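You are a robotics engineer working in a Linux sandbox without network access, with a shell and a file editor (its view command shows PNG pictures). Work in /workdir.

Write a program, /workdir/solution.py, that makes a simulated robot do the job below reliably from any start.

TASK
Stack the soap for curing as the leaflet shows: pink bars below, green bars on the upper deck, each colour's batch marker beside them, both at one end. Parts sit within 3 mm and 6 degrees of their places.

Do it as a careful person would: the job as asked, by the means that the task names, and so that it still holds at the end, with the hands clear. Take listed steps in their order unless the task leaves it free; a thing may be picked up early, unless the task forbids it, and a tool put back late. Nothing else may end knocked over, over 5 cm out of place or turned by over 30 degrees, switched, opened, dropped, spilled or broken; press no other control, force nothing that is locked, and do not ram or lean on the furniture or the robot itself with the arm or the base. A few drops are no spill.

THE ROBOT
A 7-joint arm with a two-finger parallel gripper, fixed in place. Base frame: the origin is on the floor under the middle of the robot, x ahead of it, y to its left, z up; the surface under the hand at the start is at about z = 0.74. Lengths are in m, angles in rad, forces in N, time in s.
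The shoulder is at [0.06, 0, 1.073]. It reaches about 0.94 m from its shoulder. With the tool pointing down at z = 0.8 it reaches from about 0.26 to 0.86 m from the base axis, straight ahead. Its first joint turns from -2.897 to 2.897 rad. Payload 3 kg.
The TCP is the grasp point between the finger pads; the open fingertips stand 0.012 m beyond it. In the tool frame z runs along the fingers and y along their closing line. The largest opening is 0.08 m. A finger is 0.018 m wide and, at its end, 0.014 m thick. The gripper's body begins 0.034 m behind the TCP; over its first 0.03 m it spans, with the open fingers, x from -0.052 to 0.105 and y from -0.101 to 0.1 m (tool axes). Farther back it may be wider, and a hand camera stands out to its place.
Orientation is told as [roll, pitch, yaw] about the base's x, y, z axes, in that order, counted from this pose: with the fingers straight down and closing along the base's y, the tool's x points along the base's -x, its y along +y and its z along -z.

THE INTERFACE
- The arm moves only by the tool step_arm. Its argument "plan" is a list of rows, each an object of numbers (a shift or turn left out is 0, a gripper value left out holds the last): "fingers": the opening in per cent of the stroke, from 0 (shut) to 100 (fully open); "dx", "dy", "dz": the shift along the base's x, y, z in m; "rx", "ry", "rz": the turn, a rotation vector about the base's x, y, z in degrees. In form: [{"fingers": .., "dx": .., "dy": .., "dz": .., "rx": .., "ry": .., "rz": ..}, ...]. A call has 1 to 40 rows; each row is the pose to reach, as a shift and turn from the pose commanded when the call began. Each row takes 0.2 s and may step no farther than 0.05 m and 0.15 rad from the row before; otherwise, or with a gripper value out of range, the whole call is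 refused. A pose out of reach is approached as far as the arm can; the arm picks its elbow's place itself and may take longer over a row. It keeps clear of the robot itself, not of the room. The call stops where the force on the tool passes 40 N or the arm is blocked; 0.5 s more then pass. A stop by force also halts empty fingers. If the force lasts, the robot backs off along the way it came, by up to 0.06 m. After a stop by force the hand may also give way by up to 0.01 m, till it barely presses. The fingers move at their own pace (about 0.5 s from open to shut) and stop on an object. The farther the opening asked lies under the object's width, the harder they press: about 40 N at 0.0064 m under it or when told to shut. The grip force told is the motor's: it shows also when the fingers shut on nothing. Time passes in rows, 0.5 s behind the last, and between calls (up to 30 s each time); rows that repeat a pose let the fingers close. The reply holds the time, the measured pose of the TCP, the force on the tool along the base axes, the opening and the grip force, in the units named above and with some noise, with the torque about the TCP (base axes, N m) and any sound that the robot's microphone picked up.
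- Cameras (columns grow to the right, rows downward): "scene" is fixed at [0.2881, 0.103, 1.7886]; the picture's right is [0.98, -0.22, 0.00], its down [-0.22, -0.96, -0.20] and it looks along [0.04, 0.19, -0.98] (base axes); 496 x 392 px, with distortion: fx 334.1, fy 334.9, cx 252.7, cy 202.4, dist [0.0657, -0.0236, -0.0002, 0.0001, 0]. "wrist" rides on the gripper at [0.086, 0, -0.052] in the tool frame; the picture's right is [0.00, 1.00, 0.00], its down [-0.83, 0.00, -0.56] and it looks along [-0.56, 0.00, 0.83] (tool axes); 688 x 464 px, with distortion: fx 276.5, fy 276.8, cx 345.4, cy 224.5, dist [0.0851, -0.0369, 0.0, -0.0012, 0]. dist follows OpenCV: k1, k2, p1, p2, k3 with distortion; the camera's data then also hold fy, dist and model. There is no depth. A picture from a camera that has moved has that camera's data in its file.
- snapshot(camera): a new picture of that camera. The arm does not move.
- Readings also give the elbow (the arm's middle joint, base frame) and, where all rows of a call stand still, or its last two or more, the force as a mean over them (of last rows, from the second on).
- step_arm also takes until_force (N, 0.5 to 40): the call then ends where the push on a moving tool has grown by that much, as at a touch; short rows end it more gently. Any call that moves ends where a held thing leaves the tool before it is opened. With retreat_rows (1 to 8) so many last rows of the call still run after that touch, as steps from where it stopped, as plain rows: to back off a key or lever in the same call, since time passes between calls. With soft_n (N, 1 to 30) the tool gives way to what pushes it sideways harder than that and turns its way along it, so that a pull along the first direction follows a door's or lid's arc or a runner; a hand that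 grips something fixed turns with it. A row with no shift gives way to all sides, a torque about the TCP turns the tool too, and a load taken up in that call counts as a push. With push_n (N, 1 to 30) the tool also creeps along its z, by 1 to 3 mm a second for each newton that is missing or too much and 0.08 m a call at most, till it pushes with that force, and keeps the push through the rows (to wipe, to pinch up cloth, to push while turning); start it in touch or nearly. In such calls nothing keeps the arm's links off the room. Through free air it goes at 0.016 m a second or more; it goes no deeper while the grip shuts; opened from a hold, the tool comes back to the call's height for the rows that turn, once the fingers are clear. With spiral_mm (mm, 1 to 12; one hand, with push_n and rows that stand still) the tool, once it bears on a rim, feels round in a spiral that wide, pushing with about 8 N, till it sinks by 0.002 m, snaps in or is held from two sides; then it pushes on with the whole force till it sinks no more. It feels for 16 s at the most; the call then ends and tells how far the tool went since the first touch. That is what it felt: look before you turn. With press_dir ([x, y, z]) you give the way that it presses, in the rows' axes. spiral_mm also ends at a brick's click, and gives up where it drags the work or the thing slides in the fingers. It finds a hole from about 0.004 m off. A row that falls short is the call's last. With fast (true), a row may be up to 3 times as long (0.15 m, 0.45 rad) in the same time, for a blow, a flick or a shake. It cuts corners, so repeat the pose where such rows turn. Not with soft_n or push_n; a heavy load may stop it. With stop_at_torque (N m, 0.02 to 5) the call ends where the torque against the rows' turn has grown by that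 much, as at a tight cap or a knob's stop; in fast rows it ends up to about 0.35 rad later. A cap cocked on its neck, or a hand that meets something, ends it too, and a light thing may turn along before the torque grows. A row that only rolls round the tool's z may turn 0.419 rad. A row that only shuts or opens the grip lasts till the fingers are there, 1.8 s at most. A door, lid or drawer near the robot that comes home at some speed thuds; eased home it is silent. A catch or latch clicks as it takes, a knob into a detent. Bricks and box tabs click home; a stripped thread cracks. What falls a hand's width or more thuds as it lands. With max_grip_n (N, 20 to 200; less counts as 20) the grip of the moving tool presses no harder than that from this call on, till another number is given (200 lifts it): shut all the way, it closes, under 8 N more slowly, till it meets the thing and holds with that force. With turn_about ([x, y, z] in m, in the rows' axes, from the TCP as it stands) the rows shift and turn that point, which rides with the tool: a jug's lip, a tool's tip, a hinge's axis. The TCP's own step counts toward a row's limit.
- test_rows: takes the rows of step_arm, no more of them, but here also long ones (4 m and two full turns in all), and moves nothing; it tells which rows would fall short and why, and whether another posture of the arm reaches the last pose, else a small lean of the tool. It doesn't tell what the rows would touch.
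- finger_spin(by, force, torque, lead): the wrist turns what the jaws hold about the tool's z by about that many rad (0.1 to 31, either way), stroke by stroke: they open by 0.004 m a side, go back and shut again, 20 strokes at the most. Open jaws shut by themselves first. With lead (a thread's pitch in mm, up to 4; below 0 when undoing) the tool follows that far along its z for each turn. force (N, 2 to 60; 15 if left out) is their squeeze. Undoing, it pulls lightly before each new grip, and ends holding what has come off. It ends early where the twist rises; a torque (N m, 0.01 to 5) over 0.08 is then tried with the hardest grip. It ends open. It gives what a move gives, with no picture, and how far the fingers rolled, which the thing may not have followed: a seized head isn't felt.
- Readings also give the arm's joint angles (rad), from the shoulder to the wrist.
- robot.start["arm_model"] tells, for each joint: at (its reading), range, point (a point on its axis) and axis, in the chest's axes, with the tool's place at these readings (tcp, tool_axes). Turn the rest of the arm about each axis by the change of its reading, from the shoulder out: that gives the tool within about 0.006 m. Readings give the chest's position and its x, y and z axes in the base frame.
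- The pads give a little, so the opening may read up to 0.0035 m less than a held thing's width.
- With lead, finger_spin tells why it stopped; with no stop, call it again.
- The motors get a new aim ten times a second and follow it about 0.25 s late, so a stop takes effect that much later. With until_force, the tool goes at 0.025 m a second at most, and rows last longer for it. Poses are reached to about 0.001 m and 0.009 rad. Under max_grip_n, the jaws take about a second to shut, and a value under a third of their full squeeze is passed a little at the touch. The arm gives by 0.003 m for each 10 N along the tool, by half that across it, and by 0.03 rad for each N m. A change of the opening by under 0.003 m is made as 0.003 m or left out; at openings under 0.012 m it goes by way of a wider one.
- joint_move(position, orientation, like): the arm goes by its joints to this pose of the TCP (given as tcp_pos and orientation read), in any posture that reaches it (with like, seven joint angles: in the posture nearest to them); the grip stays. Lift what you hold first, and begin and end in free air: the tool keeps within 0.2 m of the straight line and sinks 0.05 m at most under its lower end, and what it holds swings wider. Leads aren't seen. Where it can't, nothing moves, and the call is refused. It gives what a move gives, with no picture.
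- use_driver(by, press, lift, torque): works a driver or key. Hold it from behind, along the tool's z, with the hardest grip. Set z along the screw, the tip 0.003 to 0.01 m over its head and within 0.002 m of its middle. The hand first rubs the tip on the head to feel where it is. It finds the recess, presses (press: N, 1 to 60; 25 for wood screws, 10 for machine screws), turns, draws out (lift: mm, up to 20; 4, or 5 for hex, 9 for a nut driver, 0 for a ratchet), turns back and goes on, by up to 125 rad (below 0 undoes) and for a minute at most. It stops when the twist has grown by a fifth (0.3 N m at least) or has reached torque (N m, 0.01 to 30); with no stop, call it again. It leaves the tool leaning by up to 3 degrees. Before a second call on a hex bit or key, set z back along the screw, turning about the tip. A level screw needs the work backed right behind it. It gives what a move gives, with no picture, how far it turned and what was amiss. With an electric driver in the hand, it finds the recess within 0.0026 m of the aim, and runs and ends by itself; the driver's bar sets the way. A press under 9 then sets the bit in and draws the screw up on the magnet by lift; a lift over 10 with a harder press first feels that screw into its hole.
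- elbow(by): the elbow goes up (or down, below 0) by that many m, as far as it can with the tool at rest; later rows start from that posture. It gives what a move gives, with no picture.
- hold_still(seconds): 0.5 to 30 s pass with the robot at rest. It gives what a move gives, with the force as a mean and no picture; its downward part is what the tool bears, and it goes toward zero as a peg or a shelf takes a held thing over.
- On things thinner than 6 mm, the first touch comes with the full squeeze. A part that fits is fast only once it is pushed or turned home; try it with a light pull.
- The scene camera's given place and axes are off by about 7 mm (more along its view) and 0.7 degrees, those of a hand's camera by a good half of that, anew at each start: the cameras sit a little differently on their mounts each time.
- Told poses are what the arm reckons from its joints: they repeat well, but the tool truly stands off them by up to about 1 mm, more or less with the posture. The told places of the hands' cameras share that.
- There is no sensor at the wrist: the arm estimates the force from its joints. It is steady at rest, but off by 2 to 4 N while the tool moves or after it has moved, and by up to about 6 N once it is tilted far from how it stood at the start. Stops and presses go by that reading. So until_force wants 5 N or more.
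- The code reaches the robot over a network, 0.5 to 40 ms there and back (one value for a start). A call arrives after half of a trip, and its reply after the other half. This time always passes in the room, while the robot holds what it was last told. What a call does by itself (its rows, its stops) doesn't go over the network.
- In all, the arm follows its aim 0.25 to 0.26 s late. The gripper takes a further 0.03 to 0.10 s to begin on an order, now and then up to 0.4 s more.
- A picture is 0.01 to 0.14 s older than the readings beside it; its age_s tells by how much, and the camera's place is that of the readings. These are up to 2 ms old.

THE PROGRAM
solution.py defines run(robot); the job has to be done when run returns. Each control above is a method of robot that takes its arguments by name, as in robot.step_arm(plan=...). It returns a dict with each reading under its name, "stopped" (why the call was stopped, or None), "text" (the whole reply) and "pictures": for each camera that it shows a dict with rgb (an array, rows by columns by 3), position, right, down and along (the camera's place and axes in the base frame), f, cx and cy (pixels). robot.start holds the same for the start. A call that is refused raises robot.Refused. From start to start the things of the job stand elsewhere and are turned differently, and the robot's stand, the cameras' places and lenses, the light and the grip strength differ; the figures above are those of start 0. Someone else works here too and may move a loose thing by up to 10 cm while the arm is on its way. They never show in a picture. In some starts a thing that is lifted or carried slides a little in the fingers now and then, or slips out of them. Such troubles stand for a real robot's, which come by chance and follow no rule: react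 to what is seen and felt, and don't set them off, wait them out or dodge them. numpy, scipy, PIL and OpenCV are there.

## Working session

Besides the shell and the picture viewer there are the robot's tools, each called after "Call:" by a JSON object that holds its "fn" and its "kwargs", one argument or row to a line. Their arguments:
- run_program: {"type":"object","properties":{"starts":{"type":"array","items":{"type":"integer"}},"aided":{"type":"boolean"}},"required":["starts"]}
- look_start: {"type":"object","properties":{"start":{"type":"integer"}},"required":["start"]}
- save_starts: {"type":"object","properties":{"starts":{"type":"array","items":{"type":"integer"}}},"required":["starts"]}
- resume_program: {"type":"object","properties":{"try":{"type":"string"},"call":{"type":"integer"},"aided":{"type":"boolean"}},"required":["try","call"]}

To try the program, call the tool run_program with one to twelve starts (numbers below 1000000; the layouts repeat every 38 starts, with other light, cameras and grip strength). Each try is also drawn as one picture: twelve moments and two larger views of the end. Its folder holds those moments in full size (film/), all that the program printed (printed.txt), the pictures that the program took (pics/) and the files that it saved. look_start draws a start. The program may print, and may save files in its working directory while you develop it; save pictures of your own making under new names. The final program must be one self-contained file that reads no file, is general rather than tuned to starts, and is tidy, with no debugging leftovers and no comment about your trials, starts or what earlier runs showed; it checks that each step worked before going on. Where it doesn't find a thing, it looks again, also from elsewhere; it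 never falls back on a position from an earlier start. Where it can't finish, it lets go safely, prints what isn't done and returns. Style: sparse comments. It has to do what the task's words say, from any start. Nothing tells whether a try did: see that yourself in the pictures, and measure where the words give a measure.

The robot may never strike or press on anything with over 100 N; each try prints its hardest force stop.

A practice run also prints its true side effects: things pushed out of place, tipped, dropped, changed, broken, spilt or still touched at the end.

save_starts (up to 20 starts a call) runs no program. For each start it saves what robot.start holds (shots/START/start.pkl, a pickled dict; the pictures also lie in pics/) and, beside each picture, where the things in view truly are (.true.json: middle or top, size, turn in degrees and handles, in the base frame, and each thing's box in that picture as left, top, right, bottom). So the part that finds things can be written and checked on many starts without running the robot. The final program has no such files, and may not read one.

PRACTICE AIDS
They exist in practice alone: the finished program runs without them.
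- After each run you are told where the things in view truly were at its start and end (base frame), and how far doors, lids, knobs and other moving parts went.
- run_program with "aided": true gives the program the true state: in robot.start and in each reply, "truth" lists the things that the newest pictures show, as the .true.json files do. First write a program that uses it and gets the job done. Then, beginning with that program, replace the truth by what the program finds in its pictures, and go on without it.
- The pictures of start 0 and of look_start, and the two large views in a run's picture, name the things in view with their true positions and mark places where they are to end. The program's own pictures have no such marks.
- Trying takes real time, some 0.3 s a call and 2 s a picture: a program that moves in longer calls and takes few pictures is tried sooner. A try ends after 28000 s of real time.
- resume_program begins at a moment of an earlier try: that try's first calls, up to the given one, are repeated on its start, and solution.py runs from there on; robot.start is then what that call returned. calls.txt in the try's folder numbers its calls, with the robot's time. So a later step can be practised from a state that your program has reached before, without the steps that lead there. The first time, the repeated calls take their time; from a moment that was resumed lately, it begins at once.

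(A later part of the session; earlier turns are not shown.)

```bash
cd /workdir; cat src/d_plan.py
```

```text
# ---------------------------------------------------------------- clearance, grasps and routes

AMPLE, TIGHT, RUN_UP = 0.025, 0.004, 0.003
ALL_ROUND = range(0, 360, 30)
CORNERS = np.array(list(itertools.product((0, 1), repeat=3)))
FINGERTIPS = box_points(hand_boxes(0)[:10], 0.02)
HAND_CORE = np.array([(*p, 1) for spans in hand_boxes(0)[10:] + (0.007, -0.007)
                      for p in itertools.product(*(np.linspace(a, b, 2 + int((b - a) / 0.03)) for a, b in spans[:2]), spans[2, 1:])])


def box_gaps(points, boxes):
    near = points[((points > boxes[..., 0].min(0) - AMPLE) & (points < boxes[..., 1].max(0) + AMPLE)).all(1)]
    outside = np.maximum(np.maximum(boxes[:, None, :, 0] - near, near - boxes[:, None, :, 1]), 0)
    return np.sqrt((outside ** 2).sum(-1).min(1, initial=AMPLE ** 2))


# The tool's pose in the thing's frame and the room that the thing takes between the fingers, before and after they shut.
Grasp = namedtuple("Grasp", "before span after width cost")


class Place:
    """Where a thing can stand: equally good poses on a support, into which it sinks by `depth`."""

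    def __init__(self, support, pose, depth, yaws=(0, 180), wants=None, cost=0.0):
        self.support, self.depth, self.wants, self.cost = support, depth, wants, cost
        self.poses = [pose @ turn(z=a * DEG) for a in yaws]

    @property
    def point(self):
        return (self.support.T @ self.poses[0])[:3, 3]


class Move(namedtuple("Move", "cost thing grasp place pose then", defaults=[None])):
    """A thing is taken and put down; `then` is its next move, if this one only leads up to that."""

    @property
    def goal(self):
        return self.place.support.T @ self.pose


class Push(namedtuple("Push", "thing tool way freeing")):
    """The shut fingers push a thing along a level way, from a tool pose given in its frame, to free it or only to gain room."""

    @property
    def goal(self):
        return shift(*self.way) @ self.thing.T


def cheapest(costs):
    return np.argsort(costs)[:np.isfinite(costs).sum()]


def grasps(kind):
    """All ways of holding a kind of thing. A standing marker may be met askew: fingers on its faces straighten it."""
    sides, all_round, square, ways = (90, -90), range(-180, 180, 15), [(0, 0)], []
    if kind == "bar":
        for y, z in itertools.product(either(0, 0.012, 0.024, 0.035), (0.007, 0.020, 0.033, 0.0455, 0.0585)):
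            shallow = min(0.044 - abs(y), z, 0.0655 - z) < 0.015
            ways.append((shift(0, y, z), sides, all_round, square, 0.026, 1.2 * shallow))
        ways += [(shift(x, y, 0.033) @ turn(y=90 * DEG), sides, all_round, square, 0.066, 0.5)
                 for x in (-0.005, 0.005) for y in (0, -0.02, 0.02, -0.032, 0.032)]
    elif kind == "marker":
        leaning, lying = either(0, 10, *range(20, 71, 5)), either(*range(40, 76, 5), 95)
        for y, z in [(0, 0.038)] + [(y, 0.043) for y in either(0, 0.011, 0.019)]:
            most = {0: 41, 0.011: 53, 0.019: 26}[abs(y)]
            askew = [(a, b) for a in either(0, 10, 20, 30, 40, 48) for b in either(0, 8, 16, 22, 28) if np.hypot(a / most, b / 30) < 1.02]
            ways.append((shift(0, y, z), sides, leaning, askew, 0.012, 40 * abs(y) + 60 * (z - 0.034)))
        for x, z in itertools.product(either(0, 0.008), (0.034, 0.040, 0.046)):
            askew = list(itertools.product(either(0, 10), either(0, 10)))
            ways.append((shift(x, 0, z), (0, 180), leaning, askew, 0.044, 80 * abs(x) + 60 * (z - 0.034)))
        for x, z in itertools.product(either(0.006, 0.009), (0.027, 0.034, 0.040, 0.046)):
            ways.append((shift(x, 0, z), (0, 180), lying, square, 0.044, 80 * abs(x) + 60 * abs(z - 0.040)))
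        ways += [(shift(s * 0.009, 0, 0.0255) @ turn(y=s * 90 * DEG), sides, either(0, 15, 30), square, 0.051, 2) for s in (-1, 1)]
        ways += [(shift(0, y, 0.034), sides, either(*range(75, 151, 15)), square, 0.012, 1) for y in either(0, 0.012)]
        ways += [(shift(x, 0, 0.030), (0, 180), either(*range(110, 151, 10)), square, 0.044, 1) for x in either(0, 0.008)]
    elif kind == "post":
        ways += [(turn(z=a * DEG) @ shift(x, 0, z), (0,), range(-90, 91, 15), square, 0.018, 100 * abs(x) + 30 * (0.095 - z))
                 for x in either(0, 0.008) for z in (0.095, 0.078, 0.061) for a in ALL_ROUND]
    else:
        ways += [(shift(0, y, -0.0042), sides, (0,), square, 0.017, 100 * abs(y)) for y in either(0, 0.005)]
        ways += [(shift(0, 0, -0.002), sides, either(10, 20), square, 0.017, 1)]
    found = []
    for T, yaws, pitches, askew, width, cost in ways:
        for yaw, pitch in itertools.product(yaws, pitches):
            across, down = T @ turn(z=yaw * DEG), DOWN @ turn(y=pitch * DEG)
            if box_gaps(apply(inv(across @ down), SHAPES[kind].cloud[::3]), hand_boxes(width)[10:]).min() > 0.006:
                for twist, roll in askew:
                    before = across @ turn(z=twist * DEG) @ turn(x=roll * DEG) @ down
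                    span = 2 * abs(apply(inv(before), SHAPES[kind].solids[0].corners)[:, 1]).max() if twist or roll else width
                    extra = (0.5 + abs(twist) / 20) * bool(twist) + (roll / 11) ** 2
                    found.append(Grasp(before, span, across @ down, width, cost + extra))
    if kind == "post":
        # Either end can become the top.
        found += [g._replace(before=shift(z=2 * PEG + POST_BODY) @ turn(x=np.pi) @ g.before) for g in found]
    return found


GRASPS = {kind: grasps(kind) for kind in ("bar", "marker", "post", "deck")}
SQUARE = {kind: [np.array(v) for v in zip(*((g.before, g.width) for g in ways if g.span == g.width))] for kind, ways in GRASPS.items()}


class Space:
    """The free room among things, above the table and before the wall behind it."""

    def __init__(self, things, table, kinematics, barred=()):
        self.things, self.clouds = things, [t.cloud for t in things]
        self.bounds = np.array([(c.min(0), c.max(0)) for c in self.clouds]).reshape(-1, 2, 3)
        self.table, self.kinematics, self.barred = table, kinematics, barred
        self.rated = {}
        self.relief, cloud = np.full((200, 200), TABLE + 0.007), np.vstack(self.clouds)
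        np.maximum.at(self.relief, self.cells(cloud), cloud[:, 2])

    def cells(self, points):
        index = ((points - self.table.T[:3, 3]) / 0.008 + 100).astype(int).clip(0, 199)
        return index[..., 0], index[..., 1]

    def near(self, points, reach):
        low, high = points.min(0) - reach, points.max(0) + reach
        met = ((self.bounds[:, 0] < high) & (self.bounds[:, 1] > low)).all(1)
        cloud = np.vstack([c for c, m in zip(self.clouds, met) if m] + [np.zeros(3)])
        return cloud[cloud[:, 2] > low[2]]

    def gaps(self, T, boxes, floor=TABLE):
        corners = apply(T, boxes[:, np.arange(3), CORNERS])
        lowest = corners[..., 2].min(1)
        to_wall = self.table.half[1] + 0.015 - apply(inv(self.table.T), corners)[..., 1].max(1)
        return np.min([box_gaps(apply(inv(T), self.near(corners.reshape(-1, 3), AMPLE)), boxes), lowest - floor, to_wall], 0)

    def reaches(self, T):
        """Whether the arm can take this pose with its forearm and wrist clear."""
        posture = self.kinematics.solve(T)
        if posture is None or any(d < 0.02 and a < 0.25 for d, a in (apart(T, B) for B in self.barred)):
            return False
        joints, axes = posture
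        balls = [(joints[5] - s * axes[4], 0.08) for s in (0, 0.08, 0.16, 0.24, 0.32)] + [(joints[6], 0.07)]
        # The forearm bulges to one side.
        balls += [(joints[5] - s * axes[4] + 0.08 * axes[5], 0.066) for s in (0, 0.06, 0.12, 0.17)]
        return all(p[2] - r > TABLE and (norm(self.near(p[None], r) - p) > r).all() for p, r in balls)

    def room(self, T, width, thing, least=TIGHT):
        """The room left when coming down to a tool pose round a thing, and the opening that leaves most."""
        body, own, room = hand_boxes(0)[10:], thing.cloud[::2], AMPLE
        poses = [backed(T, rise) for rise in (0, 0.015, 0.035, 0.06)]
        for P in poses:
            room = min(room, self.gaps(P, body).min())
            if room < least:
                return room, None
        room = min(room, *(box_gaps(apply(inv(P), own), body).min() + 0.003 for P in poses[:3]))
        options = [(min(extra / 2, *(self.gaps(P, hand_boxes(width + extra)[:10]).min() for P in poses[:3])) + 0.003, width + extra)
                   for extra in (min(0.016, 0.08 - width), 0.010, 0.0045)]
        return min(room, max(options)[0]), max(options)[1]

    def rate(self, T, width, thing):
        """The cost of the narrowness round a tool pose, inf where the hand can't go there, and the opening to use."""
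        key = (np.round(T, 4) + 0).tobytes(), width
        if key not in self.rated:
            room, opening = self.room(T, width, thing)
            fine = room >= TIGHT and self.reaches(T) and self.reaches(backed(T, 0.08))
            self.rated[key] = (max(0, 0.010 - room) / 0.004) ** 2 if fine else np.inf, opening
        return self.rated[key]

    def strain(self, tools, middles):
        """What leaning, stretching, turning the camera away and holding off the middle cost; inf where plainly blocked."""
        lean = np.arccos(np.clip(-tools[..., 2, 2], -1, 1))
        slack = self.kinematics.slack(tools)
        out = tools[..., :2, 3] - self.kinematics.shoulder[:2]
        side = tools[..., :2, 1]
        turned = np.arctan2(-(out * side).sum(-1), out[..., 0] * side[..., 1] - out[..., 1] * side[..., 0])
        cost = (lean / 0.55) ** 2 + ramp(slack, 0.012, 0) + (turned / 3) ** 2 + (norm(tools[..., :2, 3] - middles[..., :2]) / 0.04) ** 2
        fine = (lean < 76 * DEG) & (abs(tools[..., 2, 1]) < 0.74) & (slack > 0.001) & (slack < FOLDED)
        core = (tools[fine, :3] @ HAND_CORE.T).transpose(0, 2, 1)
        fine[fine] = (core[..., 2] > self.relief[self.cells(core)]).all(1)
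        return np.where(fine, cost, np.inf)

    def fits(self, thing, place, pose):
        there = thing.at(place.support.T @ pose)
        return not any(there.overlaps(t) for t in self.things if not t.done and t is not place.support)

    def move(self, thing, places, limit=np.inf, holding=None):
        """The cheapest way of bringing a thing to one of the places, or None."""
        targets = [(place, pose) for place in places for pose in place.poses if self.fits(thing, place, pose)]
        if not targets:
            return None
        standing = thing.upright and thing.T[2, 3] < TABLE + 0.002
        ways, best = [holding] if holding else [g for g in GRASPS[thing.kind] if standing or g.span == g.width], None
        first = np.array([g.cost for g in ways], float)
        if not holding:
            first += self.strain(thing.T @ np.array([g.before for g in ways]), thing.centre)
        goals = np.array([place.support.T @ pose for place, pose in targets])
        middles = (goals @ np.append(thing.shape.centre, 1))[:, :3]
        for i in cheapest(first):
            grasp = ways[i]
            if not first[i] < limit:
                break
            costs = first[i] + self.strain(goals @ grasp.after, middles) + [place.cost for place, _ in targets]
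            if costs.min() < limit and not holding:
                costs += self.rate(thing.T @ grasp.before, grasp.span, thing)[0]
            for k in np.argsort(costs):
                if not costs[k] < limit:
                    break
                cost = costs[k] + self.rate(goals[k] @ grasp.after, grasp.width, thing.at(goals[k]))[0]
                if cost < limit:
                    limit, best = cost - 0.05, Move(cost, thing, grasp, *targets[k])
        return best

    def can_take(self, thing, limit=np.inf):
        tools = thing.T @ SQUARE[thing.kind][0]
        return any(self.rate(tools[i], SQUARE[thing.kind][1][i], thing)[0] < limit for i in cheapest(self.strain(tools, thing.centre))[:60])

    def frees(self, thing, way):
        """Whether a thing can be taken once it has gone a way, and also if it falls short."""
        return all(self.can_take(thing.at(shift(*(k * way)) @ thing.T), 1) for k in (1, 1 - 0.012 / norm(way)))

    def slides(self, thing, ways):
        """How far a thing can slide along each row of ways, which begin at nought; it may graze what it lies against."""
        points = thing.cloud[::len(thing.shape.cloud) // 150] + ways[:, :, None]
        margin = self.table.margin(points).min(-1)
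        free = margin > min(margin[0, 0] - 0.001, 0.02)
        for other in self.things:
            if norm(other.centre - thing.centre) < other.shape.radius + thing.shape.radius + 0.2:
                gap = (abs(apply(inv(other.T), points) - other.shape.centre) - other.shape.half).max(-1).min(-1)
                free &= gap > min(gap[0, 0] - 0.003, 0.002)
        return np.minimum.accumulate(free, 1)

    def sweeps(self, T, way):
        """Whether the shut hand can come down to a tool pose, go along a level way and leave again."""
        end, shut = shift(*way) @ T, hand_boxes(0)
        poses = self.kinematics.between(end, T, 0.012) + [backed(P, rise) for P in (T, end) for rise in (0, 0.02, 0.04, 0.06)]
        gaps = (self.gaps(P, shut) for P in poses)
        return all(g[:10].min() > 0.0015 and g[10:].min() > TIGHT for g in gaps) and all(map(self.reaches, (T, end, backed(T, 0.06))))

    def pushers(self, thing, ahead):
        """Tool poses with the shut fingertips just behind a thing, the handiest first."""
        frame = shift(*thing.centre[:2]) @ turn(z=ahead)
        cloud, tools, costs = apply(inv(frame), thing.cloud), [], []
        for yaw, pitch in itertools.product(ALL_ROUND, either(0, 15, 30, 45)):
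            R = turn(z=yaw * DEG) @ DOWN @ turn(y=pitch * DEG)
            tips = apply(R, FINGERTIPS)
            for aside, z in itertools.product(either(0, 0.006, 0.0115 * (yaw % 180 == 0)), TABLE + np.array([0.003, 0.009, 0.0155, 0.0205, 0.031, 0.042])):
                T = shift(0, aside - (R @ (0, 0, 0.012, 1))[1], z - tips[:, 2].min()) @ R
                points = apply(T, FINGERTIPS)
                met = cloud[(cloud[:, 2] > z - 0.001) & (abs(cloud[:, 1] - aside) < 0.017)]
                top = met[:, 2].max(initial=0)
                if top > z + (0.005 if thing.kind == "bar" else 0.008):
                    tools.append(frame @ shift(met[:, 0].min() - points[points[:, 2] < top + 0.002, 0].max() - RUN_UP) @ T)
                    costs.append(0.006 / (top - z) + 50 * abs(aside) + 0.5 * (yaw % 90 > 0))
        tools = np.reshape(tools, (-1, 4, 4))
        tools = tools[cheapest(self.strain(tools, tools[:, :3, 3]) + costs)]
        tools = (T for T in tools if box_gaps(apply(inv(T), thing.cloud), hand_boxes(0)[10:]).min() > TIGHT + RUN_UP)
        return list(itertools.islice((T for T in tools if self.sweeps(T, np.zeros(3))), 12))

    def crowding(self, points):
        return ndimage.gaussian_filter(np.maximum(self.relief - TABLE - 0.015, 1e-3), 5)[self.cells(points)]

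    def push(self, thing, freeing):
        """The handiest way of pushing a thing along one of its axes, to where it can be taken or else has most room, or None."""
        long = thing.T[:2, thing.shape.half.argmax()] if thing.kind == "post" else max(thing.T[:2, 1:3].T, key=norm)
        axes = np.arctan2(long[1], long[0]) + np.arange(4) * np.pi / 2
        angles, lengths = (axes[:, None] + np.arange(-20, 21, 5) * DEG).ravel(), np.arange(0, 0.19, 0.007)
        ways = lengths[:, None] * np.c_[np.cos(angles), np.sin(angles), 0 * angles][:, None]
        costs = np.where(self.slides(thing, ways) & (lengths > 0.02), lengths + 0.1 * abs(wrap(4 * (angles - axes[0])) / 4)[:, None], np.inf)
        if not freeing:
            share = self.crowding(thing.centre + ways) / self.crowding(thing.centre)
            costs += np.where(share < 0.8, share, np.inf)
        tools = [self.pushers(thing, ahead) if np.isfinite(part).any() else [] for ahead, part in zip(axes, np.split(costs, 4))]
        costs[np.repeat([not found for found in tools], 9)] = np.inf
        while np.isfinite(costs).any():
            i, k = np.unravel_index(costs.argmin(), costs.shape)
            costs[norm(ways - ways[i, k]) < 0.015] = np.inf
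            if not freeing or self.frees(thing, ways[i, k]):
                for T in tools[i // 9]:
                    if self.allows(move := Push(thing, inv(thing.T) @ T, ways[i, k], freeing)):
                        return move
        return None

    def allows(self, move):
        thing, there = move.thing, move.thing.at(move.goal)
        if isinstance(move, Push):
            return (self.sweeps(thing.T @ move.tool, move.way) and self.slides(thing, np.linspace(0, move.way, 20)[None]).all()
                    and (not move.freeing or self.frees(thing, move.way)))
        grasp = move.grasp
        return (self.fits(thing, move.place, move.pose) and self.rate(thing.T @ grasp.before, grasp.span, thing)[0] < np.inf
                and self.rate(move.goal @ grasp.after, grasp.width, there)[0] < np.inf and (not move.then or self.allows(move.then)))

    def route(self, A, B, opening, load=None):
        """Rows from A up, across and down to B, for the hand and a load (its shape and its pose in the hand), or None."""
        boxes, between = hand_boxes(opening), self.kinematics.between

        def gap(T, floor=TABLE, sag=0.0):
            hand = self.gaps(T, boxes, floor).min()
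            return min(hand, self.gaps(shift(z=-sag) @ T @ load[1], load[0].boxes, floor).min()) if load else hand

        def in_front(T):
            return shift(*(-max(0, (inv(self.table.T) @ T)[1, 3] + 0.03) * self.table.T[:3, 1])) @ T

        def raised(T, height):
            return next(filter(self.reaches, (at_height(T, z) for z in np.arange(height, T[2, 3], -0.025))), T)

        halfway = between(A, B, 9, 9, 2)[0]
        centred = shift(*(apply(self.table.T, (0, -0.08, 0)) - halfway[:3, 3])) @ halfway
        for easing, height in itertools.product((9, 0.1), np.arange(max(A[2, 3], B[2, 3]), 1.25, 0.025)):
            ends = [raised(T, height) for T in (A, B)]
            gaps = np.array([gap(T, TABLE + 0.06, 0.008) for T in ends])
            if gaps.min() < (0.018 if easing > 1 else 0.003):
                continue
            if not all(gap(T) > 0.0005 for P, Q in zip((A, B), ends) for T in between(P, Q, 0.02)):
                continue

            def clear(T):
                return gap(T, TABLE + 0.06, 0.008) > min(0.018, *(gaps - 0.002 + easing * norm(np.array(ends)[:, :3, 3] - T[:3, 3])))

            for vias in ([], [in_front(A), in_front(B)], [in_front(A), centred, in_front(B)]):
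                stops = ends[:1] + [raised(T, height) for T in vias] + ends[1:]
                across = [T for P, Q in zip(stops, stops[1:]) for T in between(P, Q, 0.022, 0.1)]
                if all(clear(T) for T in across) and all(self.reaches(T) for T in across[::2]):
                    stops = [A] + stops + [B]
                    legs = [between(P, Q) for P, Q in zip(stops, stops[1:]) if max(apart(P, Q)) > 2e-4]
                    return [T for leg in legs for T in leg + leg[-1:]]
        return None

    def clear_heights(self, frame, spots, clouds):
        """For each cloud that rides with the tool, the lowest tool height at each spot (whole cells from a level frame)."""
        cell, half = 0.004, 300
        ground = apply(inv(self.table.T) @ frame, level_grid((0, 0), half * cell, 0, cell).swapaxes(0, 1))
        relief, cloud = np.where(ground[..., 1] > self.table.half[1], 2.0, TABLE), np.vstack(self.clouds)
        np.maximum.at(relief, tuple(np.round(apply(inv(frame), cloud)[:, :2] / cell + half).astype(int).T), cloud[:, 2])
        relief = cv2.dilate(relief, cv2.getStructuringElement(cv2.MORPH_ELLIPSE, (7, 7))).astype(np.float32)
        flat, heights = np.array([len(relief), 1]), []
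        for points in clouds:
            points = points[np.argsort(points[:, 2])] @ frame[:3, :3]
            offsets, lowest = np.unique(np.round(points[:, :2] / cell).astype(int) @ flat, return_index=True)
            under = relief.take(((spots + half) @ flat)[:, None] + offsets, mode="clip")
            heights.append((under - points[lowest, 2].astype(np.float32)).max(1))
        return np.array(heights, float)

    def low_route(self, A, B, opening, load):
        """Rows from A to B that keep a load low and away from the table's edges, where a fall does least harm, or None."""
        kinematics, boxes = self.kinematics, hand_boxes(opening)
        sweep = kinematics.sweep(A, B)
        shares = np.linspace(0, 1, 2 + int(sweep / 0.2))
        turns = np.array(kinematics.blend(A, B, shares))
        frame = shift(*B[:2, 3]) @ turn(z=np.arctan2(B[1, 1], B[0, 1]))
        cells = np.argwhere(np.ones((141, 141))) - 70
        spots = apply(frame, np.c_[0.012 * cells, np.zeros(len(cells))])
        cells, spots = (a[self.table.holds(spots, -0.02)] for a in (cells, spots))
        hand, body = box_points(boxes, 0.012), apply(load[1], load[0].cloud)
        clouds = [np.vstack([apply(R, hand) - (0, 0, 0.018), apply(R, body) - (0, 0, 0.03)]) for R in turns]
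        tools = np.repeat(turns[:, None], len(spots), 1)
        tools[..., :3, 3] = spots
        tools[..., 2, 3] = self.clear_heights(frame, 3 * cells, clouds)
        slack = kinematics.slack(tools)
        k, i = np.nonzero((slack > 0.003) & (slack < FOLDED - 0.005))
        if len(k) < 100:
            return None
        nodes, z = np.c_[k, cells[i]], tools[k, i, 2, 3]
        a, b = cKDTree(nodes).query_pairs(1.8, output_type="ndarray").T
        beside = z.copy()
        np.maximum.at(beside, np.r_[a, b], z[np.r_[b, a]])
        fall = (z + beside) / 2 + np.array([apply(R, body)[:, 2].min() for R in turns])[k] - TABLE
        risk = (1 + (fall / 0.04) ** 2) * (1 + 4 * ramp(self.table.margin(spots)[i] - 0.6 * fall, 0.06, 0))
        lengths = norm((nodes[a] - nodes[b]) * (0.03, 0.012, 0.012)) + abs(z[a] - z[b])
        graph = sparse.coo_matrix((lengths * (risk[a] + risk[b]), (a, b)), (len(z), len(z)))
        ends = [np.r_[n, (inv(frame) @ T)[:2, 3] / 0.012] for n, T in ((0, A), (len(turns) - 1, B))]
        path, last = [norm(nodes - ends[0]).argmin()], norm(nodes - ends[1]).argmin()
        onward = sparse.csgraph.dijkstra(graph, False, last, True)[1]
        while onward[path[-1]] >= 0:
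            path.append(onward[path[-1]])
        if norm(nodes[[path[0], path[-1]]] - ends).max() > 0.9:
            return None
        track = np.c_[shares[k], spots[i, :2], z][path[:1] + path + path[-1:]]
        track[:, 3] = ndimage.grey_closing(ndimage.maximum_filter1d(track[:, 3], 3), 11, mode="nearest")
        track[:, :3] = ndimage.gaussian_filter1d(track[:, :3], 1.2, 0, mode="nearest")
        track[[0, -1]] = [(n, *T[:2, 3], max(T[2, 3], track[-n, 3])) for n, T in ((0, A), (1, B))]
        moves = np.diff(track, axis=0)
        times = np.r_[0, np.cumsum(np.maximum(norm(moves[:, 1:]) / 0.03, abs(moves[:, 0]) * sweep / 0.12) + 1e-6)]

        def poses(count):
            values = np.array([np.interp(np.linspace(0, times[-1], count + 1), times, column) for column in track.T])
            return [shift(*p) @ R for p, R in zip(values[1:].T, kinematics.blend(A, B, values[0]))]

        def gap(T):
            return min(self.gaps(T, boxes).min(), self.gaps(T @ load[1], load[0].boxes).min())

        across, least = poses(int(times[-1]) + 1), min(0.008, gap(A), gap(B)) - 0.003
        up, down = kinematics.between(A, across[0], 0.03), kinematics.between(across[-1], B, 0.03)
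        if all(gap(T) > least for T in up + poses(2 * len(across)) + down) and all(self.reaches(T) for T in across):
            return up + across + across[-1:] + down + down[-1:]
        return None
```

```bash
cd /workdir; cat src/f_job.py
```

```text
# ---------------------------------------------------------------- the job

PARTS = ([("bar", "pink"), ("bar", "green")] * 6 + [("marker", "pink"), ("marker", "green")]
         + [("post", "brown")] * 4 + [("holder", "wood")] * 2 + [("base", "wood"), ("deck", "wood")])
# A spot to look at (from the middle of the base's foot), the way to face in degrees, and the camera's height over it.
TABLE_VIEWS = [((-0.17, -0.13, 0), 90, 0.34), ((-0.31, -0.06, 0), 70, 0.34), ((-0.30, 0.11, 0), 90, 0.34),
               ((-0.02, -0.06, 0), 15, 0.27), ((0.02, -0.08, 0), 175, 0.27),
               ((0.30, 0.11, 0), 90, 0.34), ((0.31, -0.06, 0), 110, 0.34), ((0.17, -0.13, 0), 90, 0.34)]
STACK_VIEWS = [((0.08, -0.02, 0.14), 90, 0.22), ((-0.08, -0.02, 0.14), 90, 0.22)]
SNUG = (0.0002, 0.0002, 0.0002, 0.002, 0.002, 0.002)
PROBES = 0.0025 * np.array([(0, 0), (0, 0), (1, 0), (-1, 0), (0, 1), (0, -1), (2, 0), (-2, 0)])


class Job:
    def __init__(self, robot):
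        self.robot, self.arm = robot, Arm(robot)
        self.kinematics = self.arm.kinematics
        picture = robot.start["pictures"]["wrist"]
        self.cast, self.fix = colour_cast(picture), np.eye(4)
        self.first = View(picture, self.cast, tool=self.arm.T, opening=self.arm.width)
        self.mount = inv(self.arm.T) @ self.first.told
        self.things, self.planner = [], None
        self.held = self.grasp = self.gripped = self.in_hand = None
        self.begun, self.moves = False, 0
        self.setbacks, self.alarms, self.redone = Counter(), Counter(), Counter()

    # -- looking

    def look(self):
        if self.held:
            self.held.T = self.arm.T @ self.in_hand
        return View(self.robot.snapshot(camera="wrist")["pictures"]["wrist"], self.cast, self.fix, self.arm.T, self.arm.width)

    def others(self, *things):
        return [t for t in self.things if t not in things]

    def viewpoint(self, spot, yaw, height, pitch):
        """The tool pose at which the hand camera has a spot in the middle of its picture."""
        R = turn(z=yaw) @ turn(y=pitch) @ DOWN
        camera = R @ self.mount
        return shift(*(spot + camera[:3, 2] * height / camera[2, 2] - camera[:3, 3])) @ R

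    def find_table(self):
        """Finds the racks, the leaflet and the table from high above."""
        picture = self.robot.start["pictures"]["scene"]
        scene = View(picture, colour_cast(picture))
        centre = table_centre([scene, self.first])
        self.arm.move(at_height(self.arm.T, max(1.13, self.arm.T[2, 3])))
        for swing in (0, 0.25, -0.25, 0.6, -0.6):
            ahead = self.arm.T[:3, 3] if centre is None else centre
            yaw = self.kinematics.bearing(shift(*ahead)) + swing
            away = turn(z=yaw)[:3, 0]
            far = np.clip(norm((ahead - self.kinematics.shoulder)[:2]), 0.5, 0.7)
            spot = np.append((self.kinematics.shoulder + far * away)[:2], TABLE)
            self.arm.move(self.viewpoint(spot, yaw, 0.5, 12 * DEG), rest=1)
            view = self.look()
            racks = find_racks(view, spot, away)
            leaflet = racks and find_leaflet([view, scene], racks[0])
            if leaflet:
                self.things += [*racks, leaflet]
                self.planner = Planner(self.things, Table([view, scene], leaflet), self.kinematics)
                return view
        raise Failure("the rack and the leaflet aren't in sight")

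    def visit(self, spot, yaw, height, pitches):
        """A picture of a spot from about this side and height, in a list that is empty if the hand can't go there."""
        self.keep_posture()
        space = self.planner.space(self.things, self.held)
        for rise, pitch in itertools.product((0, 0.06, 0.12), pitches):
            T = self.viewpoint(spot, yaw, height + rise, pitch * DEG)
            if space.reaches(T) and space.gaps(T, hand_boxes(0.08)).min() > 0.02 and (rows := self.route(T, 0.08)):
                self.follow(rows, 0.08, OUT_OF_REACH)
                view = self.look()
                if self.held:
                    view.hide(self.held)
                return [view]
        return []

    def tour(self, stations, swing=0):
        """Pictures from the stations, turned round their spots by `swing` degrees."""
        base = self.planner.base.T @ shift(z=-BASE_HEIGHT)
        # A lost thing may lie on top of the others.
        lowest = max(t.cloud[:, 2].max() for t in self.things if t.kind != "leaflet") + 0.16 - TABLE
        return [view for spot, yaw, height in stations
                for view in self.visit(apply(base, spot), heading(base) + (yaw + swing) * DEG, max(height, lowest - spot[2]), (12, 0, -12, -24))]

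    def circle(self, thing):
        """Pictures of a thing from close by, from all sides."""
        middle = self.kinematics.bearing(thing.T)
        yaws = sorted(middle + wrap(heading(thing.T) + a * DEG - middle) for a in (0, 90, 180, 270))
        return [view for yaw in yaws for view in self.visit(thing.centre, yaw, 0.19, (0, -12, 12, -24, 24))]

    def examine(self, thing, views):
        close = self.circle(thing)
        self.things.remove(thing)
        views, others = close + views * (len(close) < 3), self.others(self.held)
        for found in search(views, [thing.sort], others, self.planner.table, (2,)):
            if found.kind == "bar":
                found.T = right_way_up(found, views, others)
            log("examined", found, n=len(close), at=1000 * found.centre, z=found.T[2, :3])
            found.strayed = self.begun
            self.things.append(found)
            self.planner.claim(found)

    def find_anew(self, thing):
        self.examine(thing, [])
        if self.lost():
            raise Setback(f"the {thing} has gone astray")

    def first_survey(self):
        views, racks = [self.find_table()], self.things[:2]
        for swing in (0, 25, -25):
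            views += self.tour(TABLE_VIEWS, swing)
            fix = calibrate(views, racks)
            if fix is not None:
                self.fix = fix
                leaflet = self.things[2]
                leaflet.T = (find_leaflet(views, racks[0]) or leaflet).T
                self.planner.table = Table(views, leaflet)
                return self.take_stock(views) or self.survey()
        raise Failure("the holes of the rack can't be made out")

    def survey(self):
        for swing in (0, 25, -25):
            if self.take_stock(self.tour(TABLE_VIEWS + STACK_VIEWS * self.planner.deck.done, swing)):
                return
        raise Failure("can't find the " + ", ".join(str(Thing(*sort, None)) for sort in self.lost()))

    def lost(self):
        return list((Counter(PARTS) - Counter(t.sort for t in self.things)).elements())

    def take_stock(self, views):
        """Brings the known things up to date and searches for the rest. Returns whether all are known."""
        for thing in self.others(self.held):
            if thing.kind != "leaflet" and not self.planner.covered(thing):
                trial, others = thing.at(thing.T), self.others(thing, self.held)
                support = fit(trial, views, others, ON_TABLE)
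                fill, seen = filling(trial, views, others)
                log("stock", thing, sup=support, fill=fill, seen=seen, moved=apart(trial.T, thing.T))
                distance, angle = apart(trial.T, thing.T)
                settled = thing.place or any(t.place and t.place.support is thing for t in self.things)
                unmoved = settled or support > 0.35 and fill > 0.7 and distance < 0.002 and angle < 2 * DEG
                if seen > 0.6 and (fill < 0.4 or not unmoved and not sure(thing, support)):
                    self.things.remove(thing)
                elif support > 0.5 and (distance > 0.005 or angle > 6 * DEG and thing.kind != "post") or not settled and thing is not self.planner.base:
                    thing.T, thing.place = trial.T, None
                    self.settle(thing)
        doubtful = []
        for thing, plain in search(views, self.lost(), self.others(self.held), self.planner.table).items():
            if thing.kind in ("base", "deck"):
                self.find_again(thing)
            else:
                self.things.append(thing)
                doubtful += [thing] * (not plain or self.begun)
        for thing in doubtful:
            self.examine(thing, views)
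        return not self.lost()

    def find_again(self, found):
        rack = getattr(self.planner, found.kind)
        turned = found.T @ turn(z=np.pi)
        rack.T, rack.place = min(found.T, turned, key=lambda T: apart(T, rack.T)[1]), None
        self.things.insert(0, rack)
        self.settle(rack)

    def check(self, view, spot):
        """Makes sure that the things round a spot are where they are thought to be, and no others."""
        if self.alarms[self.moves] >= 2:
            return
        for thing in self.others(self.held):
            if thing.kind != "leaflet" and not self.planner.covered(thing) and norm(thing.centre - spot) < 0.15 + thing.shape.radius:
                fill, seen = filling(thing, [view], self.others(thing))
                if seen > 0.4 and fill < 0.25 and fit(thing.at(thing.T), [view], self.others(thing), SNUG, (0.002, 0.001)) < 0.4:
                    self.alarms[self.moves] += 1
                    raise Setback(f"the {thing} isn't where it was")
        if stray_area(view, self.things, spot) > 2.5e-4:
            self.alarms[self.moves] += 1
            raise Setback("something new is in the way")

    def locate(self, thing, view, margin):
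        """Measures a thing's pose anew and takes it over if it fits better by the margin; what stands on it moves along."""
        same, moved, others = thing.at(thing.T), thing.at(thing.T), self.others(thing)
        kept = fit(same, [view], others, SNUG, (0.002, 0.001))
        best = refit(moved, [view], others, ON_TABLE, NUDGES)
        log("locate", thing, kept=kept, best=best, moved=apart(moved.T, thing.T))
        if max(kept, best) < (0.42 if thing.kind in ("marker", "post") else 0.3) - 0.05 * self.setbacks[self.moves]:
            raise Setback(f"the {thing} isn't where it was")
        if best > kept + margin:
            thing.T = moved.T
            self.settle(thing)

    def settle(self, support):
        for thing in self.things:
            if thing.place and thing.place.support is support:
                thing.T = support.T @ thing.pose
                self.settle(thing)

    def watch_load(self):
        view, thing = self.look(), self.held
        thing.T, plain = find_slide(thing.at(view.tool @ self.gripped), view)
        self.in_hand, thing.awry = inv(view.tool) @ thing.T, not plain
        return view

    # -- moving

    def route(self, T, opening, low=False):
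        space = self.planner.space(self.things, self.held)
        if not self.held:
            return space.route(self.arm.aim, T, max(opening, self.arm.width))
        carry = self.arm.aim, T, self.arm.width, (self.held.shape, self.in_hand)
        return low and space.low_route(*carry) or space.route(*carry)

    def follow(self, rows, opening=None, harmless=None):
        stopped = self.arm.follow(rows, None if self.held else opening)
        self.mind_load()
        if stopped not in (None, harmless):
            raise Setback(f"the arm stopped: {stopped}")

    def mind_load(self):
        if self.held and (self.arm.width < 0.006 or "left the tool" in (self.arm.reply["stopped"] or "")):
            thing, self.held = self.held, None
            self.things.remove(thing)
            raise Setback(f"the {thing} slipped out")

    def keep_posture(self):
        """Keeps the elbow up. An upper arm that has wound round is unwound high over the table."""
        self.arm.lift_elbow()
        if self.arm.wound and not self.held:
            joints = np.array([self.kinematics.bearing(self.planner.table.T), -0.25, 0, 2.1, 0, 1.29, 0])
            rows = self.route(self.kinematics.forward(joints)[0], 0.08)
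            log("unwind", None, rows=len(rows or ()), q=self.arm.reply["joint angles"])
            if rows and not self.arm.follow(rows):
                self.arm.take_posture(joints)
                log("unwound", None, q=self.arm.reply["joint angles"])

    def travel(self, T, opening=None):
        self.keep_posture()
        rows = self.route(T, opening, low=True)
        log("travel", self.held, rows=len(rows or ()), top=1000 * max(P[2, 3] for P in rows or [T]))
        stopped = rows and self.arm.follow(rows, None if self.held else opening)
        self.mind_load()
        distance, angle = apart(self.arm.T, T)
        if stopped or distance > 0.006 or angle > 0.04:
            self.planner.barred.append(T)
            raise Setback(f"the arm doesn't get there: {stopped or 'no free way'}")
        self.arm.lift_elbow()

    def rise(self, height):
        self.follow(self.kinematics.between(self.arm.aim, backed(self.arm.aim, height), 0.015))

    def pick(self, move):
        thing, grasp = move.thing, move.grasp
        planned = thing.T @ grasp.before
        opening = self.planner.space(self.things, thing).rate(planned, grasp.span, thing)[1]
        hover = np.clip(thing.cloud[:, 2].max() + 0.045 - planned[2, 3], max(0.05, TABLE + 0.095 - planned[2, 3]), 0.08)
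        self.travel(backed(planned, hover), opening)
        view = self.look()
        self.check(view, thing.centre)
        self.locate(thing, view, -0.05)
        T = thing.T @ grasp.before
        if apart(T, planned)[0] > 0.003 and not self.planner.space(self.things, thing).allows(move):
            raise Setback(f"the {thing} has shifted")
        if self.arm.move(backed(T, hover - 0.005), T, rest=1, until_force=10):
            self.planner.barred.append(T)
            self.rise(0.06)
            raise Setback(f"the hand met something on its way down to the {thing}")
        self.arm.grip(0)
        off = inv(self.arm.T) @ T
        log("grip", thing, width=1000 * self.arm.width, off=1000 * off[:3, 3], r=rotvec(off) / DEG, lean=np.arccos(-T[2, 2]) / DEG, at=1000 * grasp.after[:3, 3])
        if abs(self.arm.width - grasp.width) > 0.004:
            self.arm.grip(opening)
            self.rise(0.06)
            raise Setback(f"the grip on the {thing} failed")
        self.held, self.grasp, thing.place = thing, grasp, None
        self.gripped = self.in_hand = shift(off[0, 3], 0, off[2, 3]) @ inv(grasp.after)
        self.rise(0.025)

    def push(self, move):
        thing = move.thing
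        self.travel(backed(thing.T @ move.tool, 0.06), 0)
        view = self.look()
        self.check(view, thing.centre)
        T = thing.T @ move.tool
        if self.arm.move(backed(T, 0.04), T, rest=1, until_force=7):
            self.planner.barred.append(T)
            self.rise(0.06)
            raise Setback(f"the hand met something on its way down behind the {thing}")
        self.arm.move(shift(*move.way) @ T, until_force=10)
        before, thing.T = thing.T, shift(*(self.arm.T - T)[:2, 3]) @ thing.T
        log("pushed", thing, way=1000 * move.way, at=1000 * thing.centre)
        self.arm.move(shift(*(-RUN_UP * move.way / norm(move.way))) @ self.arm.aim)
        self.rise(0.06)
        self.find_anew(thing)
        if self.things[-1].distance(thing.at(before).cloud).max() < 0.004:
            self.planner.barred.append(T)
            raise Setback(f"the {thing} doesn't give way")
        self.moves += 1

    def lower(self, move, offset):
        """Lowers the held thing till it touches, giving way sideways in a hole. Returns how far it is from its seat."""
        depth = move.place.depth
        T = shift(*apply(turn(z=heading(self.arm.aim)), (*offset, 0))) @ move.goal @ inv(self.in_hand)
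        above, lowest = shift(z=depth + 0.005) @ T, min(T[2, 3], (move.goal @ self.grasp.after)[2, 3]) - 0.004
        if move.thing.awry:
            above, lowest = at_height(T, max(above[2, 3], self.arm.aim[2, 3])), lowest - 0.004
        self.follow(self.kinematics.between(self.arm.aim, above, 0.01) + [above])
        off = inv(T) @ self.arm.T
        # A touch at speed would swivel a marker in the fingers.
        short, stride = np.inf, 0.0015 if move.thing.kind == "marker" else 0.0025 if move.thing.awry else 0.045
        for force in (8, 12, 12):
            touched = self.arm.move(at_height(T, lowest), stride=stride, until_force=force)
            self.mind_load()
            before, short = short, self.arm.T[2, 3] - T[2, 3]
            log("down", move.thing, off=1000 * off[:3, 3], r=rotvec(off) / DEG, touched=bool(touched), short=1000 * short, f=self.arm.reply["force"])
            if not 0.002 < short < min(depth - 0.001, before - 0.0006):
                break
            T = shift(*np.clip(2e-4 * np.array(self.arm.reply["force"][:2]), -0.002, 0.002)) @ at_height(self.arm.T, T[2, 3])
        if abs(short) > 0.002 and depth:
            self.watch_load()
        return (self.arm.T @ self.in_hand)[2, 3] - move.goal[2, 3]

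    def put(self, move):
        thing, place, planned = move.thing, move.place, self.in_hand
        self.travel(shift(z=place.depth + 0.032) @ move.goal @ inv(planned))
        view = None if thing.awry else self.watch_load()
        if not thing.awry:
            self.check(view, place.point)
            if place.depth and thing.kind != "deck":
                self.locate(place.support, view, 0.08)
        space = self.planner.space(self.things, thing)
        for count, offset in enumerate(PROBES, 1):
            opening = space.room(move.goal @ inv(self.in_hand), self.grasp.width, thing.at(move.goal), 0.001)[1]
            if opening is None or apart(planned, self.in_hand)[1] > 12 * DEG or thing.awry and place.depth and thing.kind == "bar":
                raise Misfit(f"the {thing} has turned in the fingers")
            short = self.lower(move, offset)
            if short < 0.0045 or not place.depth:
                break
            self.rise(0.006)
            if thing.awry and count > 1 or count == len(PROBES):
                self.rise(0.02)
                thing.awry |= self.setbacks[self.moves] > 0
                raise (Misfit if thing.awry else Setback)(f"the {thing} doesn't go in")
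        self.arm.grip(opening)
        thing.T, thing.place, thing.pose, self.held = move.goal, place, move.pose, None
        self.moves += 1
        self.rise(0.05)
        if not place.depth and thing.kind != "deck" and (thing.awry or abs(short) > 0.0045 or thing.kind != "bar"):
            return self.find_anew(thing)
        thing.awry = False
        self.inspect(thing)

    def inspect(self, thing):
        """Looks at a thing that was just put down; if it is off its place, it will be taken up again."""
        views, found, pegged = [self.look()], thing.at(thing.T), thing.kind in ("marker", "post")
        support = fit(found, views, self.others(thing), ON_TABLE)
        if support < (0.63 if pegged else 0.3):
            found.T = thing.T
            support = fit(found, self.circle(thing) or views, self.others(thing), ON_TABLE)
        distance, angle = apart(found.T, thing.T)
        log("put", thing, sup=support, d=1000 * (inv(thing.T) @ found.T)[:3, 3], r=rotvec(inv(thing.T) @ found.T) / DEG)
        if support < (0.45 if pegged else 0.3) or distance > 0.007:
            self.things.remove(thing)
            raise Setback(f"the {thing} doesn't stand as it should")
        crooked = distance > 0.0027 and thing.kind == "bar" or angle > 3.5 * DEG and thing.kind == "marker"
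        if not thing.done or crooked and self.redone[thing] < 2 and self.planner.direct(self.others(thing), found, [thing.place]):
            self.redone[thing] += thing.done
            thing.T, thing.place = found.T, None

    def holding(self):
        return self.held and self.grasp._replace(after=inv(self.in_hand))

    def put_aside(self):
        self.put(self.planner.aside(self.held, self.holding()))

    def recover(self):
        self.rise(max(0.01, TABLE + 0.13 - self.arm.T[2, 3]))
        if self.held and (self.setbacks[self.moves] > 1 or self.held.awry or self.held is self.planner.deck):
            self.held.awry |= self.setbacks[self.moves] > 3
            self.put_aside()
        self.survey()

    def let_go(self):
        """Puts down what the hand holds, on a spare place or else right below."""
        try:
            if self.held:
                self.put_aside()
        except (Failure, Setback):
            if self.held:
                self.arm.move(at_height(self.arm.aim, TABLE + 0.013), until_force=8)
                self.arm.grip(self.arm.width + 0.006)
                self.arm.move(shift(z=0.08) @ self.arm.aim)

    def next_move(self):
        try:
            return self.planner.next_move(self.held, self.holding())
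        except Failure:
            if not self.planner.barred:
                raise
            self.planner.barred.clear()
            return self.next_move()

    def work(self):
        self.first_survey()
        self.begun, unsure = True, False
        while self.moves < 70 and self.setbacks[self.moves] < 7:
            try:
                if unsure:
                    self.recover()
                    unsure = False
                if not any(self.planner.missing()):
                    for view in self.tour(STACK_VIEWS):
                        self.check(view, self.planner.deck.centre)
                    return
                move = self.next_move()
                if isinstance(move, Push):
                    self.push(move)
                    continue
                log("MOVE", move.thing, cost=move.cost, to=move.place.wants or getattr(move.place.support, "kind", "table"))
                if not self.held:
                    self.pick(move)
                self.put(move)
            except Setback as setback:
                print(f"Setback: {setback}.")
                self.setbacks[self.moves] += 1
                unsure = unsure or not isinstance(setback, Misfit) or self.setbacks[self.moves] > 3
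        raise Failure("too many setbacks")


def run(robot):
    job = Job(robot)
    try:
        job.work()
        print("The stack is complete.")
    except (Failure, Setback) as failure:
        job.let_go()
        print(f"Not finished: {failure}.")
```

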